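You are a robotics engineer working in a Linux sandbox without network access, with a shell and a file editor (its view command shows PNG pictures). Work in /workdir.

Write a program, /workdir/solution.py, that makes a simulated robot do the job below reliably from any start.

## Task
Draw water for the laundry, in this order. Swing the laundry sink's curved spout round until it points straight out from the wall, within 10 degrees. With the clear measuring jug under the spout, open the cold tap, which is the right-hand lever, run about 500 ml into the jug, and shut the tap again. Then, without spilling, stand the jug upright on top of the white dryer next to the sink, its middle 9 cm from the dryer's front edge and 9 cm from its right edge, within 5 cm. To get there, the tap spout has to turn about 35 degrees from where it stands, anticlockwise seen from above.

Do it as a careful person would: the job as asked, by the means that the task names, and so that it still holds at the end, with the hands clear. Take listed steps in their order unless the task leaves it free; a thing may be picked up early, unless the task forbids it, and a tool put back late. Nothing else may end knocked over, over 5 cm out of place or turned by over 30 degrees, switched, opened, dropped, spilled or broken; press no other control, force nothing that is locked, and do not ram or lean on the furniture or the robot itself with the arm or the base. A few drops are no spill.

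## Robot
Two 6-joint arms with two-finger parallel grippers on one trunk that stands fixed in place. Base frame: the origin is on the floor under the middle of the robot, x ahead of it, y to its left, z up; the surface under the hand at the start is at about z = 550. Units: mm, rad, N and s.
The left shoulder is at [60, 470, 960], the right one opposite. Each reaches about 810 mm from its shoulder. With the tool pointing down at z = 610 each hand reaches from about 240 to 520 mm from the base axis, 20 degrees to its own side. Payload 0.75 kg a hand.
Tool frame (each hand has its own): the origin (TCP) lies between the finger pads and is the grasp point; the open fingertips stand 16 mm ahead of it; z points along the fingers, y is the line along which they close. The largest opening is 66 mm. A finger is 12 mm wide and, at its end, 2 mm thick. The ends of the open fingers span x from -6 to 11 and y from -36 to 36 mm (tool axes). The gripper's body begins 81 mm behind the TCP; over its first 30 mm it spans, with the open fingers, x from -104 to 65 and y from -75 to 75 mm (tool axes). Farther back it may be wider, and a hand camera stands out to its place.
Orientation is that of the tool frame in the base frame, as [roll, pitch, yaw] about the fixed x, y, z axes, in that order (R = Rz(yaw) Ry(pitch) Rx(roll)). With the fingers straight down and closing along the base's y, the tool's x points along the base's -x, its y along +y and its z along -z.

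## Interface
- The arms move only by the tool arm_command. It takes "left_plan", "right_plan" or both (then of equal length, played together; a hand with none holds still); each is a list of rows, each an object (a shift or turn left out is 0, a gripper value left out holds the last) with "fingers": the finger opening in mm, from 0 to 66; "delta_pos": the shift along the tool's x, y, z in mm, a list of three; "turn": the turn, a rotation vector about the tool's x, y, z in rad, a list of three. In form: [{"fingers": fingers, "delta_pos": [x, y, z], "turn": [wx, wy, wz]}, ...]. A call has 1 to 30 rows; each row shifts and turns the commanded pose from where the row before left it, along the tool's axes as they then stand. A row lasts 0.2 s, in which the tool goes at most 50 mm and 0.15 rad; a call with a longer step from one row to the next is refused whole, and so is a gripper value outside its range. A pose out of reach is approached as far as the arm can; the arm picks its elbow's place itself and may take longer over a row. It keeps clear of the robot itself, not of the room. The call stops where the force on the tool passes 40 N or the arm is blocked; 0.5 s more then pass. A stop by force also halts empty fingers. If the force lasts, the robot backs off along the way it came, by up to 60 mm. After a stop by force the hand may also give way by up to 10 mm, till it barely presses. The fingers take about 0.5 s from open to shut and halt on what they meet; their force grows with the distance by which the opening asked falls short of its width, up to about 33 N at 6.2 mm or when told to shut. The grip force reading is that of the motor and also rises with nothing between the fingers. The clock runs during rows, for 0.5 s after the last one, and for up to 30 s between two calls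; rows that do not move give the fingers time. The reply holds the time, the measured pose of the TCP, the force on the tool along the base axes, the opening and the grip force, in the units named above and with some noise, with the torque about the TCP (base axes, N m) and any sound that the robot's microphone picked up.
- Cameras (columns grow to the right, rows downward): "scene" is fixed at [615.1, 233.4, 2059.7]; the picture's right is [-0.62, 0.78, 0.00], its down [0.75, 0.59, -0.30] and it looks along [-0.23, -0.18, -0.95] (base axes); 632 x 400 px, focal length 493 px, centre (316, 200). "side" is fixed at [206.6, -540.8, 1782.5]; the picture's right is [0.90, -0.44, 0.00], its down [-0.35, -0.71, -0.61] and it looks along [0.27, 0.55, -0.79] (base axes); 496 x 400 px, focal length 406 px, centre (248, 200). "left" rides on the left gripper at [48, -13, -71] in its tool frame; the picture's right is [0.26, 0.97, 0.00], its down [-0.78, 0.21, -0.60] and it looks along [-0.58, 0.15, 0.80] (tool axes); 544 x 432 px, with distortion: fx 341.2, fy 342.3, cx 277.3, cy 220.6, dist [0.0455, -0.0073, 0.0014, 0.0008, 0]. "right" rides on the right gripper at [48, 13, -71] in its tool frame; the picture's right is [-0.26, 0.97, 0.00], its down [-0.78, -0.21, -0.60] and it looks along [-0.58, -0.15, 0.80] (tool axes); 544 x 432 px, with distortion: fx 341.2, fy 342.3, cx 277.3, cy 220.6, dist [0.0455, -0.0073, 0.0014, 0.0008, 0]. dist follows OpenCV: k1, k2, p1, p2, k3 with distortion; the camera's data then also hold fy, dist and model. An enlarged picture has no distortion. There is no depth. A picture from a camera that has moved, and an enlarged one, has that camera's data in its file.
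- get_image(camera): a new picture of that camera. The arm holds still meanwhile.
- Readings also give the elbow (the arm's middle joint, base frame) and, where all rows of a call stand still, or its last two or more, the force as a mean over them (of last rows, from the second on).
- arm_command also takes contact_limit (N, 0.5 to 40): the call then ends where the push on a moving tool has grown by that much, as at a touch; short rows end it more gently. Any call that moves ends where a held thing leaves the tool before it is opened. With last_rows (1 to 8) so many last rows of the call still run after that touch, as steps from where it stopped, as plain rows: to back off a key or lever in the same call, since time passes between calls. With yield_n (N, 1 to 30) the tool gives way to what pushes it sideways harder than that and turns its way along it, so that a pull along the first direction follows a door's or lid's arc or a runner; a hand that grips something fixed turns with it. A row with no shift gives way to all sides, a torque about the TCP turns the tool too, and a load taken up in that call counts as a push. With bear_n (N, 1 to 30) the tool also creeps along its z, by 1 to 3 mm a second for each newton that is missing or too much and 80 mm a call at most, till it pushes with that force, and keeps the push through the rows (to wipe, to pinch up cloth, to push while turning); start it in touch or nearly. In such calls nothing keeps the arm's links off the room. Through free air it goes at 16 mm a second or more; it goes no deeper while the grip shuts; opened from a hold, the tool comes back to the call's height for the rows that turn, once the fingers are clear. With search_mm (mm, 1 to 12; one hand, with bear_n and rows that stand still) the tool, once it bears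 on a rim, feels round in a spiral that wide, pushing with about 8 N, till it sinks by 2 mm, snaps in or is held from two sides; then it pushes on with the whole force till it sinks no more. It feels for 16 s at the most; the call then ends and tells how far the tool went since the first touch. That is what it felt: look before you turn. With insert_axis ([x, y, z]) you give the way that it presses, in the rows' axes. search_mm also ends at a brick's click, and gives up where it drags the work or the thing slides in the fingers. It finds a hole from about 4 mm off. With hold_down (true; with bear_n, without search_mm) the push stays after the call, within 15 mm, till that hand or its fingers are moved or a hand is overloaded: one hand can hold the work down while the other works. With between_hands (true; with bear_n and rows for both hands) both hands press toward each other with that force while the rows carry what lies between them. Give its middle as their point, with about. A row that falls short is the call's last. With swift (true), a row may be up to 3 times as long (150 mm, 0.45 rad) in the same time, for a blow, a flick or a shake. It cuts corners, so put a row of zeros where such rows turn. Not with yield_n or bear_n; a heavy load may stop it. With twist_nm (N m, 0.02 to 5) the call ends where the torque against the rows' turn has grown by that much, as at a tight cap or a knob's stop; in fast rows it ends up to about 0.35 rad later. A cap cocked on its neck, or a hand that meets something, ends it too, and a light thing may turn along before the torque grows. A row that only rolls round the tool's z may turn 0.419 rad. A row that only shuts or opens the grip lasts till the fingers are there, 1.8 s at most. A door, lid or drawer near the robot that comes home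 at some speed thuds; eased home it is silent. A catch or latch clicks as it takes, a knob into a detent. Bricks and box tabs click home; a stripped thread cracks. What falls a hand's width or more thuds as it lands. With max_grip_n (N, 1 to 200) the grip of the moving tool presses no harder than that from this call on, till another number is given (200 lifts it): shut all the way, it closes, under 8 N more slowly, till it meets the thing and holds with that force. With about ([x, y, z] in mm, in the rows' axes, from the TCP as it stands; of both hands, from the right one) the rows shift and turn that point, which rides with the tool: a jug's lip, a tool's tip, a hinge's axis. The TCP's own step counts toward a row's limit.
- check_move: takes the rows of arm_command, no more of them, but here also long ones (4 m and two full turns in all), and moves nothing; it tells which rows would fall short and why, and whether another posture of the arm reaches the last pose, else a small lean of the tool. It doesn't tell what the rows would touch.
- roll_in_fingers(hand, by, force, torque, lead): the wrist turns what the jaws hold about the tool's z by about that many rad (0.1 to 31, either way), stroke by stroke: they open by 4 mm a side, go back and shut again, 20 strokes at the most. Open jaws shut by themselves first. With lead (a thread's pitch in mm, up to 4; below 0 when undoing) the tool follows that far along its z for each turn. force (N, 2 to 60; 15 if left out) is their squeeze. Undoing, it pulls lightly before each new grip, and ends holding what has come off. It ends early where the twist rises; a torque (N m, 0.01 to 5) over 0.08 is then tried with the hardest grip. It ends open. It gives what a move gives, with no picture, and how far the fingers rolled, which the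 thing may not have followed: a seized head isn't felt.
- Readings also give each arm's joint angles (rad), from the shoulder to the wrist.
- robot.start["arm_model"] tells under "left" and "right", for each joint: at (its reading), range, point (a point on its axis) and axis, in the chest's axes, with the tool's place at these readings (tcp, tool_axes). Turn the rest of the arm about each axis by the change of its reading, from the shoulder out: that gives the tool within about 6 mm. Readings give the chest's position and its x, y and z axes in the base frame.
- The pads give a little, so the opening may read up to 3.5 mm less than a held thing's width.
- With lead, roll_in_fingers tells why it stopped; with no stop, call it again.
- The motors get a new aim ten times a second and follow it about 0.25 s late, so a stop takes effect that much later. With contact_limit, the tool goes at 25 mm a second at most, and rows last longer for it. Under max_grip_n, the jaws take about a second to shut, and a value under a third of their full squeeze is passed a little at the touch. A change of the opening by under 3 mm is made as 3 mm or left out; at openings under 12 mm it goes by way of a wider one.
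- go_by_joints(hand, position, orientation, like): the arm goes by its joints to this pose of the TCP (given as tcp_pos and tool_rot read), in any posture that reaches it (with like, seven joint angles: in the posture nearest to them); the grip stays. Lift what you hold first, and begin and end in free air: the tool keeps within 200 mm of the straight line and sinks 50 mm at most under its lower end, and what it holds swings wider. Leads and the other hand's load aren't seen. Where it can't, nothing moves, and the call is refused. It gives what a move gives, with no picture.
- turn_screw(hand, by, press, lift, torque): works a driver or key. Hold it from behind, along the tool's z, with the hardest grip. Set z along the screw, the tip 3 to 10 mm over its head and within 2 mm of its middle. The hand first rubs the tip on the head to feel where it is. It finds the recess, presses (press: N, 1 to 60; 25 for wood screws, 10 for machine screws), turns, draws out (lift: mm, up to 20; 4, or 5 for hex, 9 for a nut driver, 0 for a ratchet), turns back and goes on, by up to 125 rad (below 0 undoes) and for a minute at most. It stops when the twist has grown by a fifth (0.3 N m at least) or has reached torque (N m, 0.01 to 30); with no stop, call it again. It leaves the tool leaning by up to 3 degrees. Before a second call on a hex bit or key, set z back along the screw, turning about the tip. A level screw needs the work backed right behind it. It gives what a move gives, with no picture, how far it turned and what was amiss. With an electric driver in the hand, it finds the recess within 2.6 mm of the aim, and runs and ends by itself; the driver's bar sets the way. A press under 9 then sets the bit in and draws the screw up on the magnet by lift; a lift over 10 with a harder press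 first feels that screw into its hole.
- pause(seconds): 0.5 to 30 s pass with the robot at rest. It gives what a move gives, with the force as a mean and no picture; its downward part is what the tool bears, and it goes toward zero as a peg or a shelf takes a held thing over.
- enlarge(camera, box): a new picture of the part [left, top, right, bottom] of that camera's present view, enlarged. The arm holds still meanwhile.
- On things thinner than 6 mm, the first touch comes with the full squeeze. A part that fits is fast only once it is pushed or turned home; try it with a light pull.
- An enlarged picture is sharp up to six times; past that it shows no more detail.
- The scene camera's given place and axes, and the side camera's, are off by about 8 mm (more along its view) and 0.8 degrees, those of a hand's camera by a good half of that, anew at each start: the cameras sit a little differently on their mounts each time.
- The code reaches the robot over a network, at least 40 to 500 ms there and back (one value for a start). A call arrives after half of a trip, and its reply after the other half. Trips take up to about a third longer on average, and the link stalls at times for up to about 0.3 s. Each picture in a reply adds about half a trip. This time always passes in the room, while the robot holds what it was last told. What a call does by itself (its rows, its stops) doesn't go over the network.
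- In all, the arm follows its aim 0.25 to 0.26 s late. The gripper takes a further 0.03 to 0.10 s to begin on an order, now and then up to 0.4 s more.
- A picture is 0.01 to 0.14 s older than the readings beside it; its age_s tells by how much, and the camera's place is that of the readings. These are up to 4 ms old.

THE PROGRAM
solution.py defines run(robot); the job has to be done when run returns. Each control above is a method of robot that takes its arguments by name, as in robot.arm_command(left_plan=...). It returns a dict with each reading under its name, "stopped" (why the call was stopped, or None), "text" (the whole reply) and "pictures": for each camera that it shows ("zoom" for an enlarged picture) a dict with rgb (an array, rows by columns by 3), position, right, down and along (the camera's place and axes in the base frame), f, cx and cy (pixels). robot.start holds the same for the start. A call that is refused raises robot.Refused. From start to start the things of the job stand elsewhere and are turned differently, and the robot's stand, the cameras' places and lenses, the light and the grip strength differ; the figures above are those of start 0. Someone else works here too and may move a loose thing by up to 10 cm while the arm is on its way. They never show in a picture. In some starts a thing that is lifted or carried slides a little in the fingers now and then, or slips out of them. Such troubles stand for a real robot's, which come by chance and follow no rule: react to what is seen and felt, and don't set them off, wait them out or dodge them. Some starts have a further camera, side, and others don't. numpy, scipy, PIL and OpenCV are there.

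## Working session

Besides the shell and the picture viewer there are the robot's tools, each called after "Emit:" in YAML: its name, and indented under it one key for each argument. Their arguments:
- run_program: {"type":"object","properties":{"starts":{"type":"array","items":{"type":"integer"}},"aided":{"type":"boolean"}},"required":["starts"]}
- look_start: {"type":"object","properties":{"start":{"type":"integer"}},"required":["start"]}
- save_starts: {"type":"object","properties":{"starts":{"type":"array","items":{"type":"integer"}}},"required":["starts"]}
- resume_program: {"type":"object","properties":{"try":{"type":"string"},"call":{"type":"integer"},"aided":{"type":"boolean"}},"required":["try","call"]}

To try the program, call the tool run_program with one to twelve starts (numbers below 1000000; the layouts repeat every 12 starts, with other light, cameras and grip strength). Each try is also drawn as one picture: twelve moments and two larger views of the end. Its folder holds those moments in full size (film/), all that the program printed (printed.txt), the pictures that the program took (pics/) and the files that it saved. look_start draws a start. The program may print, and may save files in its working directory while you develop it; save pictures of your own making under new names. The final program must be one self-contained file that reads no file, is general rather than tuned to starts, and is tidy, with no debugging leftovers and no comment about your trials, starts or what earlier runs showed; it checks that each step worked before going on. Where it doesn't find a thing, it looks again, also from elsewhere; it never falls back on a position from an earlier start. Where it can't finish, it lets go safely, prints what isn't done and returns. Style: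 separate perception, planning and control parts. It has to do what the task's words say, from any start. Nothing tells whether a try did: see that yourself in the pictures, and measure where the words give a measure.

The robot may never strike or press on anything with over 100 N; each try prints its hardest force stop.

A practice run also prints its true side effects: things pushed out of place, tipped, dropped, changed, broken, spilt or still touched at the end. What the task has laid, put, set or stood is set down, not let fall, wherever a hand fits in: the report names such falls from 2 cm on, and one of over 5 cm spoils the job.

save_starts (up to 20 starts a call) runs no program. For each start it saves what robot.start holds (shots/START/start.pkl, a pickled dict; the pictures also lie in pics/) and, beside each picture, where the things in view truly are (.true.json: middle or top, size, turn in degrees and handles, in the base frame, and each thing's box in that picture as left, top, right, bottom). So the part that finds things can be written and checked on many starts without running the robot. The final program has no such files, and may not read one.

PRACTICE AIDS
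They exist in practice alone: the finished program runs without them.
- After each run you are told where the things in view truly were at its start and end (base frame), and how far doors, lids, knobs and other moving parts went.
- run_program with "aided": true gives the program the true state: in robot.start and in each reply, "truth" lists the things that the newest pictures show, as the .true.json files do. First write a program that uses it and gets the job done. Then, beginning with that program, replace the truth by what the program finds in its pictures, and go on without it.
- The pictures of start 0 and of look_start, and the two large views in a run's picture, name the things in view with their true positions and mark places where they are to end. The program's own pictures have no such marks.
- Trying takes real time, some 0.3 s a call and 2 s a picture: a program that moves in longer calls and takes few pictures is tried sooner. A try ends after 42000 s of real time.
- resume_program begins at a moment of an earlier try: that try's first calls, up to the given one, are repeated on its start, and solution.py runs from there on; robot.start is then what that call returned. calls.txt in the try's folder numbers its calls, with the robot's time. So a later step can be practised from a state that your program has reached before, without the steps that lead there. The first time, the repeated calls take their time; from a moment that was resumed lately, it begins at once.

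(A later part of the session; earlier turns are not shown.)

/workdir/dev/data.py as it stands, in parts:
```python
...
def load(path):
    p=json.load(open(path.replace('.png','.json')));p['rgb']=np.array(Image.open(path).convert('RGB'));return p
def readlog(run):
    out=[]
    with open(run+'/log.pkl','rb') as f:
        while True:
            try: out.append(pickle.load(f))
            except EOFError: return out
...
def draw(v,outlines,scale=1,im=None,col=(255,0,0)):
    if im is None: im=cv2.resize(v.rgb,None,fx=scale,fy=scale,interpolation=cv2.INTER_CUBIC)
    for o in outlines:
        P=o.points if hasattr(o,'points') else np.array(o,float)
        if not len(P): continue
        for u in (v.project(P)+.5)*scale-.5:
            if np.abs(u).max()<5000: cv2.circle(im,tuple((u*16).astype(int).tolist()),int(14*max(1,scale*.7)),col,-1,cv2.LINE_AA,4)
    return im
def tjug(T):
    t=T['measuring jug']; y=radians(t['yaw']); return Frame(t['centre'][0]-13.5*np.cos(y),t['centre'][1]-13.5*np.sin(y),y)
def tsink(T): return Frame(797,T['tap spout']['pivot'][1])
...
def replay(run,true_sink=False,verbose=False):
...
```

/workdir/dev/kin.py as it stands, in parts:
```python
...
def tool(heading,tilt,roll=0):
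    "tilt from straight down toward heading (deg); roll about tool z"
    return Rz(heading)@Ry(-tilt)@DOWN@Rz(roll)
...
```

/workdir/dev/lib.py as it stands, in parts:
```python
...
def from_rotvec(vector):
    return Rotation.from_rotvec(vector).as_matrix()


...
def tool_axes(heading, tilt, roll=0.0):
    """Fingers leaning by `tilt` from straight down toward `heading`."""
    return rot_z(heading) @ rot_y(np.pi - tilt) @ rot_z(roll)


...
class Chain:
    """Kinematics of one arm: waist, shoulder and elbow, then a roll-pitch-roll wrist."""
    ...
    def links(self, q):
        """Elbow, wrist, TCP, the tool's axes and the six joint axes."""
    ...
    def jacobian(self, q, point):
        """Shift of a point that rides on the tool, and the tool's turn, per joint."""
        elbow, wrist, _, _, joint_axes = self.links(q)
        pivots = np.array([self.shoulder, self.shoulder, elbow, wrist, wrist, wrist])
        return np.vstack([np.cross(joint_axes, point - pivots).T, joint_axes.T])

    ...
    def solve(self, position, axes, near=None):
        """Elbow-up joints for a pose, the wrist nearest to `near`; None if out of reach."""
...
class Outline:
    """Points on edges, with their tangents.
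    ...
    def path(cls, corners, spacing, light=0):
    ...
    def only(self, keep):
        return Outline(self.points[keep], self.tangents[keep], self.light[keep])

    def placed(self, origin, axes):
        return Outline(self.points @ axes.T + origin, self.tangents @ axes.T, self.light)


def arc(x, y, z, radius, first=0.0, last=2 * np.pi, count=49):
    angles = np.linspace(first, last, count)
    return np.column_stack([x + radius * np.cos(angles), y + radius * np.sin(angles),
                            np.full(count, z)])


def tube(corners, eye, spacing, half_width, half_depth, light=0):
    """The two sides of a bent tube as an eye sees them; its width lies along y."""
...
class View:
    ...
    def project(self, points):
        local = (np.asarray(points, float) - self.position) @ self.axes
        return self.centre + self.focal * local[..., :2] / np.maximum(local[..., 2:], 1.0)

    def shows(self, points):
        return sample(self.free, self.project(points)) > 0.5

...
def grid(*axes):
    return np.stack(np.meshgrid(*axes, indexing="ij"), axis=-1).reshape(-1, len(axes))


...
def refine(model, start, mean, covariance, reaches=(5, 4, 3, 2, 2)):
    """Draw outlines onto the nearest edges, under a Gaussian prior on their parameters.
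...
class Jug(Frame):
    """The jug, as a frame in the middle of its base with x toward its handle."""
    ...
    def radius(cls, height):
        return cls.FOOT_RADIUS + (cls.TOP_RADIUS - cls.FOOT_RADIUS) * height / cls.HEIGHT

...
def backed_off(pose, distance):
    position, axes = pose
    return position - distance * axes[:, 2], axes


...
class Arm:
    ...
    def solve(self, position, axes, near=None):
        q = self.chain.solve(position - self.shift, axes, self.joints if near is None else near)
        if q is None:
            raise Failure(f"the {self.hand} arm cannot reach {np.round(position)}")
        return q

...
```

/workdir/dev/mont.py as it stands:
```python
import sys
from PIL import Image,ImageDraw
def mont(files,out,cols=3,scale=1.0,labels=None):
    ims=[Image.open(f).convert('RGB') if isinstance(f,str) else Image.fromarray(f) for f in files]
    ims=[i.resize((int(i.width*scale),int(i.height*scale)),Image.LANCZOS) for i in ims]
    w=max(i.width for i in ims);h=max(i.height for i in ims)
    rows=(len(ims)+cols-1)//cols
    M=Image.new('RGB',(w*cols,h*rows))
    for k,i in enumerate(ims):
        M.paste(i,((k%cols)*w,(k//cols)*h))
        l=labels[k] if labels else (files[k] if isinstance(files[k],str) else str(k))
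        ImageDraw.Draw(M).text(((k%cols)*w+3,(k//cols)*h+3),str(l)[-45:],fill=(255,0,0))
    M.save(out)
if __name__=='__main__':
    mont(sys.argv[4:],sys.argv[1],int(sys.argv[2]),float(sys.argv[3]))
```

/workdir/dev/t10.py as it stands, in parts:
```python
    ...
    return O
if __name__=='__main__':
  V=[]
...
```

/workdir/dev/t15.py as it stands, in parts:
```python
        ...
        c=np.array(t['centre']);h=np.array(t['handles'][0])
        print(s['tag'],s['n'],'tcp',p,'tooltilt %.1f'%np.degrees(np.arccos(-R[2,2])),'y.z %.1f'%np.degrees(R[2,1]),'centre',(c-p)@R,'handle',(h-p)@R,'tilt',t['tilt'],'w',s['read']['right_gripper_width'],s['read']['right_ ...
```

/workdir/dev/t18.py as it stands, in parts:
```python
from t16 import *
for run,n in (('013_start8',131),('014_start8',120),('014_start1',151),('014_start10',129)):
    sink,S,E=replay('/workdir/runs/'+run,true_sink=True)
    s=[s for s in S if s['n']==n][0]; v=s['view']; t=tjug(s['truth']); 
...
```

View /workdir/dev/m.png

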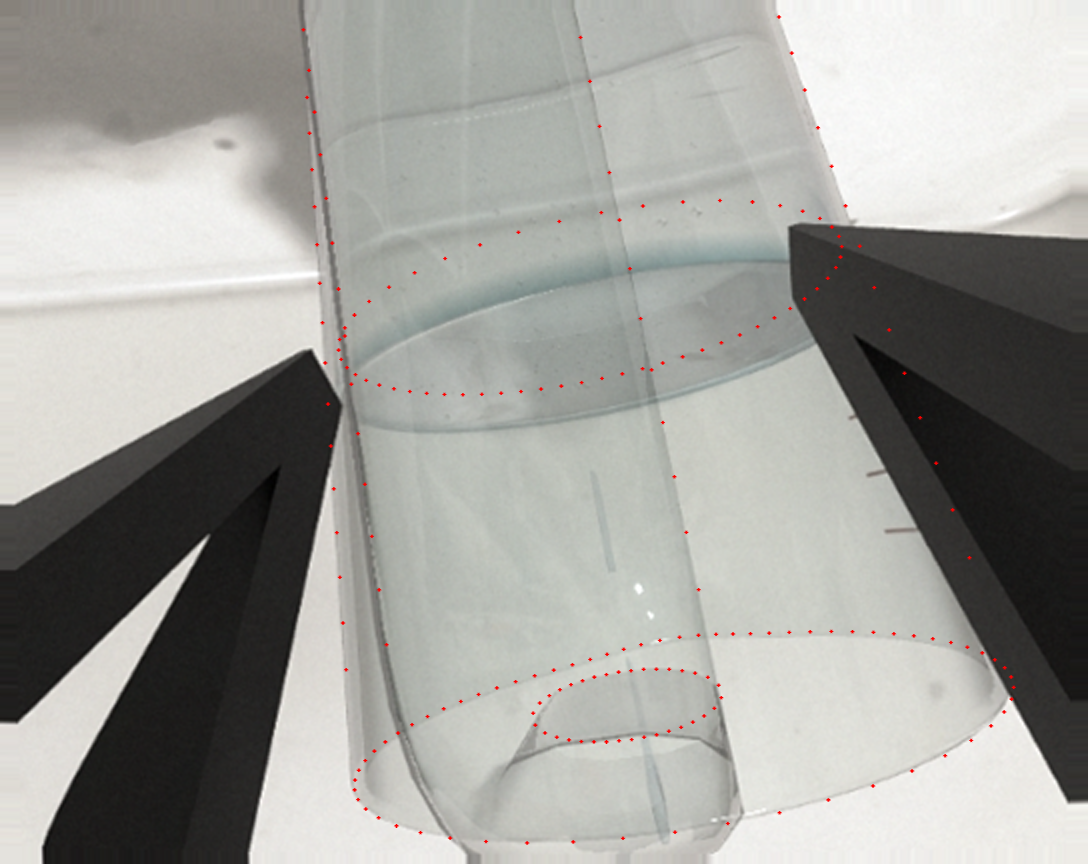

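```bash
cd /workdir/dev; cat > t16.py <<'E'
import sys; sys.path.insert(0,'/workdir/dev')
from data import *
import time
def hold_of(tilt,height,gap=0.,side=0.,roll=0.,yaw=0.):
    tips=np.array([Jug.radius(height)+gap,side,height])
    return backed_off((tips,from_rotvec([roll,0,yaw])@tool_axes(np.pi,tilt)),16)
RING=Outline.path([[58.5,11*np.cos(a),132+4.3*np.sin(a)] for a in np.linspace(0,2*np.pi,25)],2.5)
def held_outline(eye,tool,seat,level):
    position,axes=hold_of(*seat)
    axes=tool[1]@axes.T; origin=tool[0]-axes@position; e=(eye-origin)@axes
    body=Jug.body(e,Jug.LIP); body=body.only(body.points[:,2]>8)+RING+tube([[95,0,118],[93,0,40]],e,5,11.3,4.5)
    return body.placed(origin,axes)+Outline.path(arc(*(origin+level*axes[:,2]),Jug.radius(level)-Jug.WALL),4)
def hide_fingers(view,tool,w):
    for side in(1,-1):
        P=np.array([[x,side*(w/2+y),z] for x,y,z in((-3,-1,17),(10,-1,17),(-3,3,17),(10,3,17),(-26,2,-55),(24,2,-55),(-26,42,-55),(24,42,-55))])
        px=cv2.convexHull(np.round(view.project(P@tool[1].T+tool[0])).astype(np.int32))
        view.free=cv2.fillPoly(view.free.copy(),[px],0)
    view._edges={}
def find_seat(view,tool,level):
    seats=grid(radians(np.arange(35,86,2.0)),np.arange(74,132,2.0),[-2.0,1.0],[0.],[0.],[0.])
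    def score(seat,blur):
        o=held_outline(view.position,tool,seat,level); return view.score(o,blur)
    sc=np.array([score(s,3.0) for s in seats])
    def model(seat,guess):
        return [(view,held_outline(view.position,tool,seat,level).only(view.shows(held_outline(view.position,tool,guess,level).points)))]
    out=[]
    for k in range(3):
        best=seats[sc.argmax()]; sc[(np.abs(seats[:,0]-best[0])<radians(5))&(np.abs(seats[:,1]-best[1])<7)]=-9
        seat,_,match=refine(model,best,best,np.diag([radians(3),3,2,2,radians(1.5),radians(2)])**2,(9,7,5,4,3,2))
        out.append((score(seat,0.),match,seat,best))
    return sorted(out,key=lambda o:-o[0])
if __name__=='__main__':
  ims=[]
  for run,first,level in (('013_start8',132,72.5),('014_start8',121,72.5),('014_start1',152,77),('014_start10',130,79)):
    sink,S,E=replay('/workdir/runs/'+run,true_sink=True)
    for s in S:
        if s['cam']=='right' and not s['zoom'] and s['n']>first and s['read']['right_gripper_width']<30:
            t0=time.time();v=s['view'];hide_fingers(v,s['pose'],s['read']['right_gripper_width']);out=find_seat(v,s['pose'],level);sc,match,seat,best=out[0]
            print(run,s['n'],'true',s['truth']['measuring jug']['tilt'],'tilt %.1f'%np.degrees(seat[0]),seat[1:4],np.degrees(seat[4:]),'score %.2f match %.2f'%(sc,match),[(round(float(o[0]),2),round(np.degrees(o[2][0])),round(o[2][1])) for o in out[1:]],'%.1fs'%(time.time()-t0))
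            im=draw(v,[held_outline(v.position,s['pose'],seat,level)]); im[v.free<.5,2]=120; ims.append(im)
  mont(ims,'m.png',4,0.7)
E
python3 t16.py
```

```text
013_start8 133 true 0 tilt 44.7 [84.1  0.7  0.2] [-0.1 -0.4] score 0.23 match 0.56 [(0.21, 38, 90), (0.18, 43, 122)] 1.2s
013_start8 135 true 0 tilt 45.1 [84.3  0.5 -0.1] [ 0.  -0.3] score 0.20 match 0.49 [(0.17, 42, 87), (0.16, 42, 122)] 1.2s
013_start8 140 true 11 tilt 56.4 [91.3  0.5 -0.1] [ 0.2 -0.1] score 0.27 match 0.51 [(0.26, 59, 88), (0.25, 47, 101)] 1.2s
013_start8 143 true 35 tilt 85.1 [107.    1.7  -0.1] [ 0.6 -1.3] score 0.20 match 0.40 [(0.18, 80, 111), (0.18, 81, 95)] 1.2s
013_start8 146 true 35 tilt 76.6 [109.   -2.3   0.4] [-0.8 -0.7] score 0.21 match 0.47 [(0.2, 84, 102), (0.2, 72, 113)] 1.2s
014_start8 122 true 0 tilt 44.1 [83.2  0.6  0.4] [ 0.3 -0.8] score 0.21 match 0.55 [(0.19, 35, 92), (0.18, 41, 121)] 1.2s
014_start1 153 true 0 tilt 44.3 [82.   0.4 -0.5] [ 0.2 -0.3] score 0.18 match 0.56 [(0.15, 43, 83), (0.12, 37, 76)] 1.7s
014_start10 131 true 0 tilt 44.9 [83.3  0.1 -0.2] [ 0.1 -0.3] score 0.17 match 0.63 [(0.16, 43, 124), (0.15, 37, 130)] 1.3s
```

View /workdir/dev/m.png

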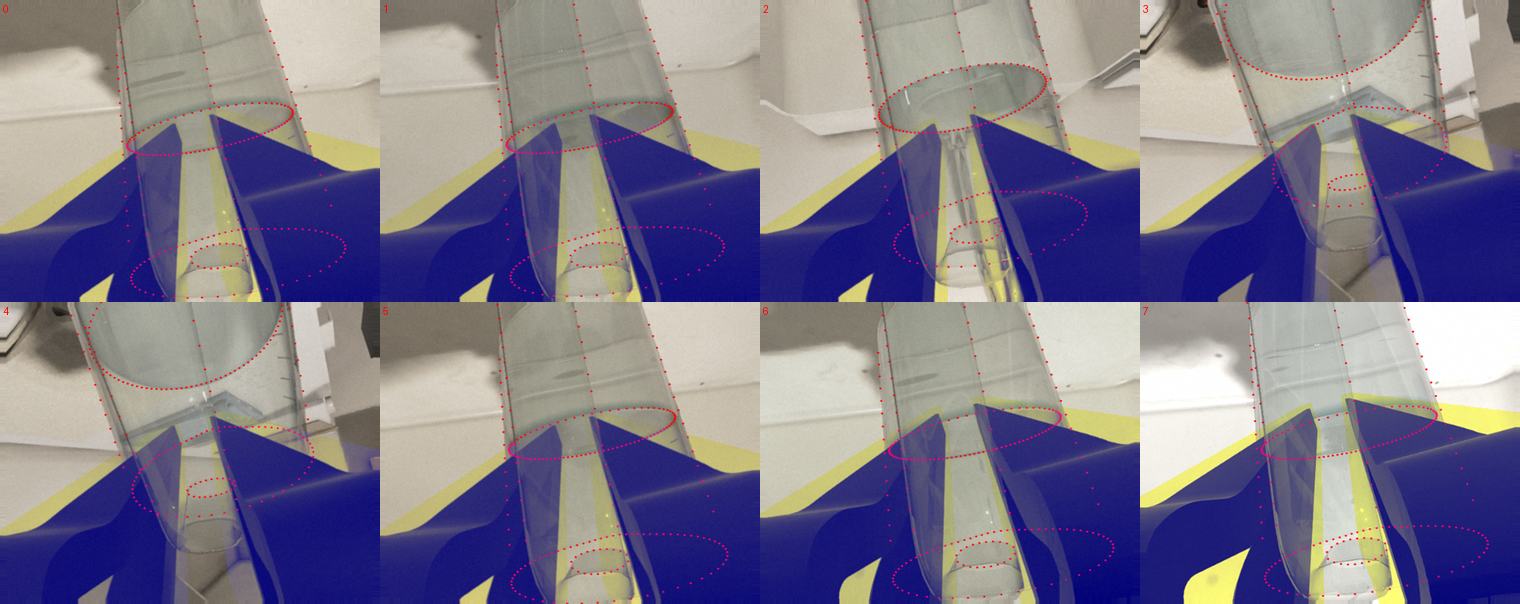

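```bash
cd /workdir/dev; python3 - <<'E'
from data import *
L=readlog('/workdir/runs/020_start8')
for n,tag,name,k,r in L:
    if 139<=n<=163 and name=='arm_command':
        t=[t for t in r.get('truth',[]) if t['name']=='measuring jug'][0]
        extra=[l for l in r['text'].split('\n') if not l.startswith(('left','chest','right_','clock','right joints','stops so'))]
        print(n,np.array(r['right_tcp_pos']),np.degrees(r['right_joint angles']).round().astype(int)[[0,1,3,4,5,6]],np.array(r['right_wrist_force']),len(k['right_plan']),np.sum([x['delta_pos'] for x in k['right_plan']],0),t['foot_top_z'][0],str(extra)[:160])
def states(run):
    out=[]
    with open(f'/workdir/runs/{run}/states.pkl','rb') as f:
        while True:
            try: n,s=pickle.load(f); out.append((n,pickle.loads(s)))
            except EOFError: return out
for run in('014_start8',):
  for n,s in states(run):
    a=s['arm']
    if a['weight']>3: print(n,np.degrees(a['read']).round().astype(int),np.degrees(a['read']-a['goal']).round(2).tolist(),a['heading'].astype(int),np.degrees(a['trim']).round(2).tolist())
E
```

```text
139 [ 313.2  120.9 1047.7] [67 28 64 -1 40  2] [-10.2 -25.3 -13. ] 5 [-31.   36.   29.9] 899.0 []
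140 [ 310.7  140.9 1044.3] [68 33 56 -1 43  2] [ 9.5 22.6 -0.4] 5 [-18.2   8.2  -1.4] 894.0 []
141 [ 312.3  130.2 1009.9] [67 33 61 -1 42  2] [ -9.9 -26.  -11.8] 5 [ 30.1 -32.2 -28.8] 854.0 ['stopped in row 3 (right hand): the force on the tool passed its limit at 40 N (the readings are from after the stop); the commanded pose is now the measured o
142 [311.7 123.8 998.9] [67 33 64 -2 41  2] [ -8.8 -24.1  -7.1] 6 [ 16.1 -64.1 -93.4] 842.0 ['stopped in row 2 (right hand): the force on the tool passed its limit at 40 N (the readings are from after the stop); the commanded pose is now the measured o
143 [ 347.1  -18.2 1029.9] [58  8 98 -1 28  2] [11.7 19.9 -4.8] 7 [  36.8  -99.8 -121.6] 881.0 []
144 [ 360.6  -70.5 1035.1] [ 53   1 106   0  25   2] [11.  17.5 -6.3] 5 [ 20.8 -41.3 -28.6] 888.0 []
145 [ 372.2 -124.6 1032.5] [ 48  -5 114   0  23   2] [11.9 14.9 -5.7] 5 [ 23.5 -43.8 -22.8] 887.0 []
146 [ 384.8 -177.7 1029.9] [ 42 -10 120   1  22   1] [12.2 12.1 -6.8] 5 [ 20.2 -46.  -19.5] 884.0 []
147 [ 396.1 -229.3 1026.8] [ 35 -14 125   1  22   1] [14.1 11.7 -4.2] 5 [ 16.3 -48.1 -15.4] 881.0 []
148 [ 407.8 -280.  1025. ] [ 28 -17 128   2  21   1] [15.2 10.3 -6.6] 5 [ 11.8 -49.7 -10.7] 879.0 []
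149 [ 421.5 -329.8 1022.6] [ 21 -19 130   3  21  -1] [15.5  8.2 -8.1] 5 [  6.8 -50.8  -5.5] 877.0 []
150 [ 423.7 -339.9  999.9] [ 19 -17 133   4  16  -2] [-0.2 -1.5  2.6] 5 [ 25.7 -10.5  24.7] 854.0 []
151 [ 424.2 -337.   940.2] [ 20 -10 139  10   2  -7] [0.1 0.3 2.1] 5 [44.1 -0.2 40.4] 795.0 []
152 [ 424.6 -336.8  937.9] [ 20  -9 139  13   2 -10] [ 0.  -1.3  3.1] 5 [44.7 -0.3 40.3] 793.0 ["right hand out of reach, approached as far as the arm can: row 1 (row 1: the arm can't take that pose from this posture; short by 11.0 mm and 0.0 rad)"]
153 [ 423.8 -336.   933. ] [ 20  -8 140  13   1 -10] [ 0.3 -1.6  0.7] 5 [44.9 -0.7 40. ] 787.0 ["right hand out of reach, approached as far as the arm can: row 1 (row 1: the arm can't take that pose from this posture; short by 7.0 mm and 0.0 rad)"]
154 [ 464.2 -319.6  891.6] [ 20   5 134   0  -7   4] [-12.1  -3.9  -1.5] 5 [-5.6 -0.2 60.5] 746.0 []
155 [ 504.3 -305.7  851.5] [ 20  18 126  -1 -11   4] [-12.8  -4.4  -0.3] 5 [ 3.5 -0.7 58.2] 706.0 []
156 [ 545.1 -291.2  812.5] [ 20  29 116  -1 -12   4] [-12.9  -3.7   1.9] 5 [ 0.5 -0.7 58. ] 667.0 []
157 [ 531.1 -296.5  821.6] [ 20  26 119  -1 -12   4] [ 14.2   6.2 -20. ] 5 [-10.4   0.7 -30.4] 676.0 []
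158 [ 492.5 -311.   863. ] [ 20  14 128  -1 -10   4] [ 15.5   4.9 -18.9] 5 [ -0.3   0.6 -58.2] 717.0 []
159 [ 450.9 -326.8  903.9] [ 20   1 136   2  -4   2] [ 16.1   4.9 -15.9] 5 [  1.8   0.4 -58.3] 757.0 []
160 [ 428.4 -334.5  951.3] [ 20 -10 137   1   6   2] [  2.    1.2 -20.2] 5 [-27.2   0.8 -49.1] 804.0 []
161 [ 428.8 -336.6 1012.3] [ 20 -17 130   0  20   3] [  4.4   0.6 -18.2] 5 [-45.5   0.6 -41.1] 860.0 []
162 [ 428.6 -339.3 1072.2] [ 20 -21 121  -1  32   3] [  4.1  -0.3 -16.5] 5 [-44.7   0.3 -41.4] 920.0 []
163 [ 428.  -340.3 1127.7] [ 19 -22 111   0  43   3] [  3.4   2.7 -17.1] 5 [-41.    0.2 -38.5] 975.0 []
123 [ 20  53 108   1 -27   2] [-0.07, 0.18, -0.06, -0.23, -1.23, 0.43] [-1 -1  1 -1  1  1] [0.04, -1.01, 0.31, 0.12, -0.12, -0.04]
124 [ 20  45 116  -2 -28   3] [-0.01, 0.15, -0.19, -0.4, -0.98, 0.5] [-1 -1  1 -1 -1  1] [0.04, -1.01, 0.31, 0.12, -0.12, -0.04]
125 [ 20  37 126  -2 -29   3] [-0.01, -0.06, -0.09, -0.35, -1.27, 0.5] [-1 -1  1 -1 -1  1] [0.04, -1.01, 0.31, 0.12, -0.12, -0.04]
126 [ 19  28 135  -2 -29   3] [-0.13, -0.17, -0.05, -0.4, -1.43, 0.45] [-1 -1  1 -1  1  1] [0.04, -1.01, 0.31, 0.12, -0.12, -0.04]
127 [ 19  17 143  -2 -27   3] [-0.13, -0.45, 0.02, -0.75, -1.61, 0.62] [-1 -1  1 -1  1  1] [0.04, -1.01, 0.31, 0.12, -0.12, -0.04]
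128 [ 19   6 144  -1 -18   2] [-0.18, -0.67, 0.12, 0.17, -1.78, -0.18] [-1 -1 -1 -1  1  1] [0.04, -1.01, 0.31, 0.12, -0.12, -0.04]
129 [ 19  -4 142  -4  -5   5] [-0.18, -0.85, 0.03, -2.24, -1.46, 2.11] [-1 -1 -1 -1  1  1] [0.04, -1.01, 0.31, 0.12, -0.12, -0.04]
130 [ 19 -12 138  -1   7   3] [-0.13, -1.05, -0.0, 0.05, -1.22, 0.04] [-1 -1 -1 -1  1  1] [0.04, -1.01, 0.31, 0.12, -0.12, -0.04]
131 [ 19 -18 133  -2  17   3] [-0.13, -0.94, 0.01, -1.04, -1.4, 1.02] [-1 -1 -1 -1  1  1] [0.04, -1.01, 0.31, 0.12, -0.12, -0.04]
132 [ 20 -20 130  -1  23   2] [-0.23, -0.79, -0.12, 0.57, -1.37, -0.59] [ 1  1 -1 -1  1  1] [0.04, -1.01, 0.31, 0.12, -0.12, -0.04]
133 [ 26 -19 129  -1  23   3] [-0.01, -1.29, -0.21, 0.05, -0.94, 0.04] [ 1  1 -1 -1  1  1] [0.04, -1.01, 0.31, 0.12, -0.12, -0.04]
134 [ 31 -17 127  -1  23   2] [-0.04, -1.4, -0.08, 0.17, -1.08, -0.18] [ 1  1 -1 -1  1  1] [0.04, -1.01, 0.31, 0.12, -0.12, -0.04]
135 [ 37 -15 124  -1  23   2] [-0.16, -1.43, -0.11, 0.28, -1.25, -0.3] [ 1  1 -1 -1  1  1] [0.04, -1.01, 0.31, 0.12, -0.12, -0.04]
136 [ 42 -11 120  -1  24   2] [-0.19, -1.42, 0.08, 0.45, -1.28, -0.36] [ 1  1 -1 -1  1  1] [0.04, -1.01, 0.31, 0.12, -0.12, -0.04]
137 [ 47  -7 116  -1  24   2] [-0.1, -1.44, 0.18, 0.17, -1.59, -0.3] [ 1  1 -1 -1  1  1] [0.04, -1.01, 0.31, 0.12, -0.12, -0.04]
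138 [ 51  -3 110  -1  25   2] [-0.1, -1.51, 0.04, 0.17, -1.26, -0.3] [ 1  1 -1 -1  1  1] [0.04, -1.01, 0.31, 0.12, -0.12, -0.04]
139 [ 55   2 104  -2  26   3] [0.14, -1.53, 0.23, -0.52, -1.55, 0.73] [ 1  1 -1 -1  1  1] [0.04, -1.01, 0.31, 0.12, -0.12, -0.04]
140 [58  8 96 -1 28  3] [0.01, -1.38, 0.28, -0.12, -1.63, 0.33] [ 1  1 -1 -1  1  1] [0.04, -1.01, 0.31, 0.12, -0.12, -0.04]
141 [62 14 88 -2 31  3] [0.18, -1.47, 0.38, -0.75, -1.64, 0.62] [ 1  1 -1 -1  1  1] [0.04, -1.01, 0.31, 0.12, -0.12, -0.04]
142 [65 20 77 -2 35  3] [0.04, -1.46, 0.22, -0.35, -1.5, 0.22] [ 1  1 -1 -1  1  1] [0.04, -1.01, 0.31, 0.12, -0.12, -0.04]
143 [67 28 64 -2 40  3] [0.19, -1.45, 0.23, -0.35, -1.34, 0.5] [ 1  1 -1 -1  1  1] [0.04, -1.01, 0.31, 0.12, -0.12, -0.04]
144 [68 33 56 -2 44  3] [0.1, -1.35, 0.17, -0.23, -1.32, 0.5] [ 1  1 -1 -1  1  1] [0.04, -1.01, 0.31, 0.12, -0.12, -0.04]
```

```bash
cd /workdir/dev; cat >> data.py <<'E'
def states(run):
    out=[]
    with open(f'/workdir/runs/{run}/states.pkl','rb') as f:
        while True:
            try: n,s=pickle.load(f); out.append((n,pickle.loads(s)))
            except EOFError: return out
E
python3 - <<'E'
from data import *
np.set_printoptions(precision=2)
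rows=[]
for run in('014_start8','014_start1','014_start10','017_start10'):
  L={n:(tag,name,k,r) for n,tag,name,k,r in readlog('/workdir/runs/'+run)}
  c=Chain(pickle.load(open('/workdir/shots/8/start.pkl','rb')),'right');seen=set()
  for n,s in states(run):
    a=s['arm'];key=tuple(a['read'])
    if key in seen or not a['heading'].any(): continue
    seen.add(key)
    if 8<a['width']<25 and a['weight']<3: continue
    if a['width']<8: continue
    aim=c.solve(*a['aim'],a['read'])
    if aim is None: continue
    e,w,p,R,ax=c.links(a['read']);q=a['read']
    tl=a['borne']*-c.jacobian(q,p+R@a['weight_at'])[2]/1000
    g=np.array([-c.jacobian(q,x)[2]/1000 for x in (w,p)])
    rows.append(dict(run=run,n=n,res=np.degrees(q-aim),h=a['heading'],tl=tl,g=g,ge=np.hypot(*(e-c.shoulder)[:2])*np.sign(np.sin(q[1]+.196))/1000,q=q,w=a['weight']))
for j,names in((1,'h hτ elbow wrist load 1'),(2,'h hτ wrist load 1'),(4,'h tcp load 1')):
    X=[];y=[]
    for r in rows:
        if j==4 and abs(r['q'][4])<.12: continue
        if j==1: X.append([r['h'][j],r['h'][j]*r['g'][0][j],r['ge'],r['g'][0][j],r['tl'][j],1])
        if j==2: X.append([r['h'][j],r['h'][j]*r['g'][0][j],r['g'][0][j],r['tl'][j],1])
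        if j==4: X.append([r['h'][j],r['g'][1][j],r['tl'][j],1])
        y.append(r['res'][j])
    X=np.array(X);y=np.array(y);b=np.linalg.lstsq(X,y,rcond=None)[0];print(j,names,b,'rms',np.std(y-X@b).round(2),len(y))
for r in rows:
    if r['run']=='014_start8' and (r['w']<3 or r['n']%3==0): print(r['n'],np.degrees(r['q']).round().astype(int),r['res'][[1,2,4]],r['h'][[1,2,4]].astype(int),r['tl'][[1,2,4]])
E
grep -B1 go_by /workdir/runs/014_start8/calls.txt | awk '/go_by/{printf "%.1f ",$2-t} {t=$2}'
```

```text
1 h hτ elbow wrist load 1 [-0.92 -0.46  4.05 -2.06  0.31  1.3 ] rms 0.22 123
2 h hτ wrist load 1 [-0.41 -0.57  1.37  0.18  0.01] rms 0.21 123
4 h tcp load 1 [-0.26  0.73  0.51  0.01] rms 0.25 119
2 [ 68  28  33  -1 123   2] [-0.17  1.46 -0.37] [ 1 -1  1] [ 0.  0. -0.]
4 [ 23   0  78  -1 108   2] [ 1.98 -0.2   0.36] [-1  1 -1] [ 0.  0. -0.]
6 [ 50  -3  93 -55  48  66] [ 2.02 -0.17  0.45] [-1  1 -1] [0. 0. 0.]
16 [ 39 -22 112 -48  41  56] [ 1.77 -0.11  0.02] [-1  1  1] [0. 0. 0.]
17 [ 23   0  78  -1 108   2] [ 0.02  0.88 -0.36] [ 1 -1  1] [ 0.  0. -0.]
30 [ 23  17 109  -1  55   2] [ 0.2  -0.2   0.48] [ 1  1 -1] [ 0.  0. -0.]
33 [  15   56   62    2   60 -129] [0.43 0.56 0.17] [ 1 -1  1] [0. 0. 0.]
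45 [ 23  17 109  -1  55   2] [ 2.3  -0.31  0.08] [-1  1 -1] [ 0.  0. -0.]
53 [ -1  24 100 -52 -33  43] [0.22 0.71 0.62] [ 1 -1 -1] [0. 0. 0.]
96 [ -1  24 100 -50 -34  43] [ 1.4  -0.41 -0.13] [-1  1 -1] [0. 0. 0.]
99 [ 10  -3 108  -1  56   2] [ 1.84  0.03 -0.21] [-1  1  1] [0. 0. 0.]
104 [ 23  17 109  -1  55   2] [ 0.06 -0.08  0.35] [ 1  1 -1] [ 0.  0. -0.]
113 [ 19  46 122  -4 -32   4] [ 0.28 -0.32  0.54] [ 1  1 -1] [0. 0. 0.]
119 [ 20  57 105   1 -28   2] [ 0.25  0.52 -0.02] [ 1 -1  1] [0. 0. 0.]
123 [ 20  53 108   1 -27   2] [ 4.03 -0.02  0.69] [-1  1  1] [3.73 1.96 1.34]
126 [ 19  28 135  -2 -29   3] [ 3.44 -0.03  0.5 ] [-1  1  1] [3.15 1.93 1.35]
129 [ 19  -4 142  -4  -5   5] [2.65 1.29 0.46] [-1 -1  1] [2.88 2.64 1.36]
132 [ 20 -20 130  -1  23   2] [1.01 1.32 0.55] [ 1 -1  1] [2.88 3.16 1.36]
135 [ 37 -15 124  -1  23   2] [0.45 1.33 0.67] [ 1 -1  1] [3.07 3.19 1.37]
138 [ 51  -3 110  -1  25   2] [0.55 1.49 0.66] [ 1 -1  1] [3.49 3.2  1.37]
141 [62 14 88 -2 31  3] [0.83 1.85 0.28] [ 1 -1  1] [4.08 3.25 1.37]
144 [68 33 56 -2 44  3] [1.2  1.66 0.6 ] [ 1 -1  1] [4.64 3.29 1.37]
3.0 3.6 2.0 1.2 2.3 1.9 2.1 2.9 2.5 2.8 2.1 2.6 2.7 1.2 3.4 2.5 1.9 
```

```bash
cd /workdir; ls; ls dev dev/src; wc -l dev/src/*.py; cat dev/build.py; cat dev/src/00_head.py dev/src/10_geometry.py
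```

```text
dev
pics
runs
shots
solution.py
start0
dev:
__pycache__
arm.py
build.py
cam.py
data.py
fake.py
fitsink.py
hooks.py
ident.py
jug.pkl
kin.py
lib.py
m.png
m_left.png
m_right.png
m_scene.png
m_side.png
mont.py
reg.pkl
right2.png
scene2.png
side2.png
sinkfit.pkl
src
summ.py
t1.py
t10.py
t11.py
t12.py
t13.py
t14.py
t15.py
t16.py
t17.py
t18.py
t2.py
t3.py
t4.py
t5.py
t6.py
t7.py
t8.py
t9.py
tilt.txt
vis.py
x_data.py
x_full.py
x_hold.py
x_hold2.py

dev/src:
00_head.py
10_geometry.py
20_vision.py
30_things.py
40_eyes.py
45_planning.py
50_control.py
60_job.py
   13 dev/src/00_head.py
  129 dev/src/10_geometry.py
  199 dev/src/20_vision.py
  232 dev/src/30_things.py
  145 dev/src/40_eyes.py
  115 dev/src/45_planning.py
  136 dev/src/50_control.py
  269 dev/src/60_job.py
 1238 total
import sys,glob,os
d=os.path.dirname(os.path.abspath(__file__))
parts=[open(f).read().rstrip('\n') for f in sorted(glob.glob(d+'/src/*.py'))]
lib='\n\n\n'.join(parts)+'\n'
open(d+'/lib.py','w').write(lib)
if len(sys.argv)>1:
    extra='' if sys.argv[1]=='final' else '\n\n'+open(d+'/hooks.py').read()+'\n\n'+open(d+'/'+sys.argv[1]).read()
    open(d+'/../solution.py','w').write(lib+extra)
"""Draw half a litre of cold water into the measuring jug and stand the jug on the dryer.

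Lengths are in mm, angles in rad, and places in the robot's base frame unless said otherwise.
"""

import cv2
import numpy as np
from numpy import radians
from scipy.ndimage import map_coordinates
from scipy.spatial.transform import Rotation

VOLUME = 500.0              # ml
SPOT_FROM_EDGES = 90.0      # of the jug's middle, from the dryer's front and right edges
# --------------------------------------------------------------------------------------
# Geometry
# --------------------------------------------------------------------------------------

UP = np.array([0.0, 0.0, 1.0])


class Failure(Exception):
    """A step of the job that cannot be finished."""


def unit(vector):
    vector = np.asarray(vector, float)
    return vector / np.linalg.norm(vector, axis=-1, keepdims=True)


def wrap(angle):
    return (angle + np.pi) % (2 * np.pi) - np.pi


def rot_y(angle):
    c, s = np.cos(angle), np.sin(angle)
    return np.array([[c, 0, s], [0, 1, 0], [-s, 0, c]])


def rot_z(angle):
    c, s = np.cos(angle), np.sin(angle)
    return np.array([[c, -s, 0], [s, c, 0], [0, 0, 1]])


def from_rotvec(vector):
    return Rotation.from_rotvec(vector).as_matrix()


def to_rotvec(matrix):
    return Rotation.from_matrix(matrix).as_rotvec()


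def tool_axes(heading, tilt, roll=0.0):
    """Fingers leaning by `tilt` from straight down toward `heading`."""
    return rot_z(heading) @ rot_y(np.pi - tilt) @ rot_z(roll)


def bearing(vector):
    return np.arctan2(vector[1], vector[0])


class Frame:
    """An upright frame: a place and a turn about the vertical."""

    def __init__(self, x, y, yaw=0.0, z=0.0):
        self.origin = np.array([x, y, z], float)
        self.yaw = float(wrap(yaw))
        self.axes = rot_z(yaw)

    def to_base(self, points):
        return np.asarray(points, float) @ self.axes.T + self.origin

    def to_local(self, points):
        return (np.asarray(points, float) - self.origin) @ self.axes

    def vector(self):
        return np.array([self.origin[0], self.origin[1], self.yaw])


class Chain:
    """Kinematics of one arm: waist, shoulder and elbow, then a roll-pitch-roll wrist."""

    JOINTS = [0, 1, 3, 4, 5, 6]

    def __init__(self, start, hand):
        model = start["arm_model"][hand]
        at = np.array(model["at"])[self.JOINTS]
        points = np.array(model["point"])[self.JOINTS]
        self.sense = np.sign(model["axis"][0][2])
        self.limits = np.array(model["range"])[self.JOINTS]
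        self.shoulder = points[1] + start["chest position"]
        self.upper = (points[2] - points[1]) @ rot_z(self.sense * at[0]) @ rot_y(at[1])
        self.forearm = np.linalg.norm(points[4] - points[2])
        self.hand = np.linalg.norm(model["tcp"] - points[4])

    def links(self, q):
        """Elbow, wrist, TCP, the tool's axes and the six joint axes."""
        waist = rot_z(self.sense * q[0])
        fore = waist @ rot_y(q[1] + q[2])
        rolled = fore @ rot_z(self.sense * q[3])
        axes = rolled @ rot_y(q[4]) @ rot_z(self.sense * q[5])
        elbow = self.shoulder + waist @ rot_y(q[1]) @ self.upper
        wrist = elbow + self.forearm * fore[:, 2]
        joint_axes = np.array([self.sense * UP, waist[:, 1], waist[:, 1],
                               self.sense * fore[:, 2], rolled[:, 1], self.sense * axes[:, 2]])
        return elbow, wrist, wrist + self.hand * axes[:, 2], axes, joint_axes

    def pose(self, q):
        return self.links(q)[2:4]

    def jacobian(self, q, point):
        """Shift of a point that rides on the tool, and the tool's turn, per joint."""
        elbow, wrist, _, _, joint_axes = self.links(q)
        pivots = np.array([self.shoulder, self.shoulder, elbow, wrist, wrist, wrist])
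        return np.vstack([np.cross(joint_axes, point - pivots).T, joint_axes.T])

    def stretch(self, position, axes):
        """Distance from the shoulder to the wrist."""
        return np.linalg.norm(position - self.hand * axes[:, 2] - self.shoulder)

    def solve(self, position, axes, near=None):
        """Elbow-up joints for a pose, the wrist nearest to `near`; None if out of reach."""
        reach = position - self.hand * axes[:, 2] - self.shoulder
        span, upper = np.linalg.norm(reach), np.linalg.norm(self.upper)
        cosine = (span ** 2 - upper ** 2 - self.forearm ** 2) / (2 * upper * self.forearm)
        if abs(cosine) >= 1:
            return None
        bend = np.arccos(cosine)
        lean = np.arccos(reach[2] / span) - np.arctan2(self.forearm * np.sin(bend),
                                                       upper + self.forearm * cosine)
        crank = np.arctan2(self.upper[0], self.upper[2])
        wrist = (rot_z(bearing(reach)) @ rot_y(lean + bend)).T @ axes
        near = np.zeros(6) if near is None else near
        options = []
        for side in (1, -1):
            pitch = side * np.arccos(np.clip(wrist[2, 2], -1, 1))
            roll = bearing(side * wrist[:, 2]) if abs(pitch) > 1e-3 else self.sense * near[3]
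            twist = bearing(((rot_z(roll) @ rot_y(pitch)).T @ wrist)[:, 0])
            q = np.array([bearing(reach), lean - crank, bend + crank, roll, pitch, twist])
            q[[0, 3, 5]] *= self.sense
            if np.all((q > self.limits[:, 0] + 0.04) & (q < self.limits[:, 1] - 0.04)):
                options.append(q)
        return min(options, key=lambda q: np.abs(q - near)[3:].sum(), default=None)
```

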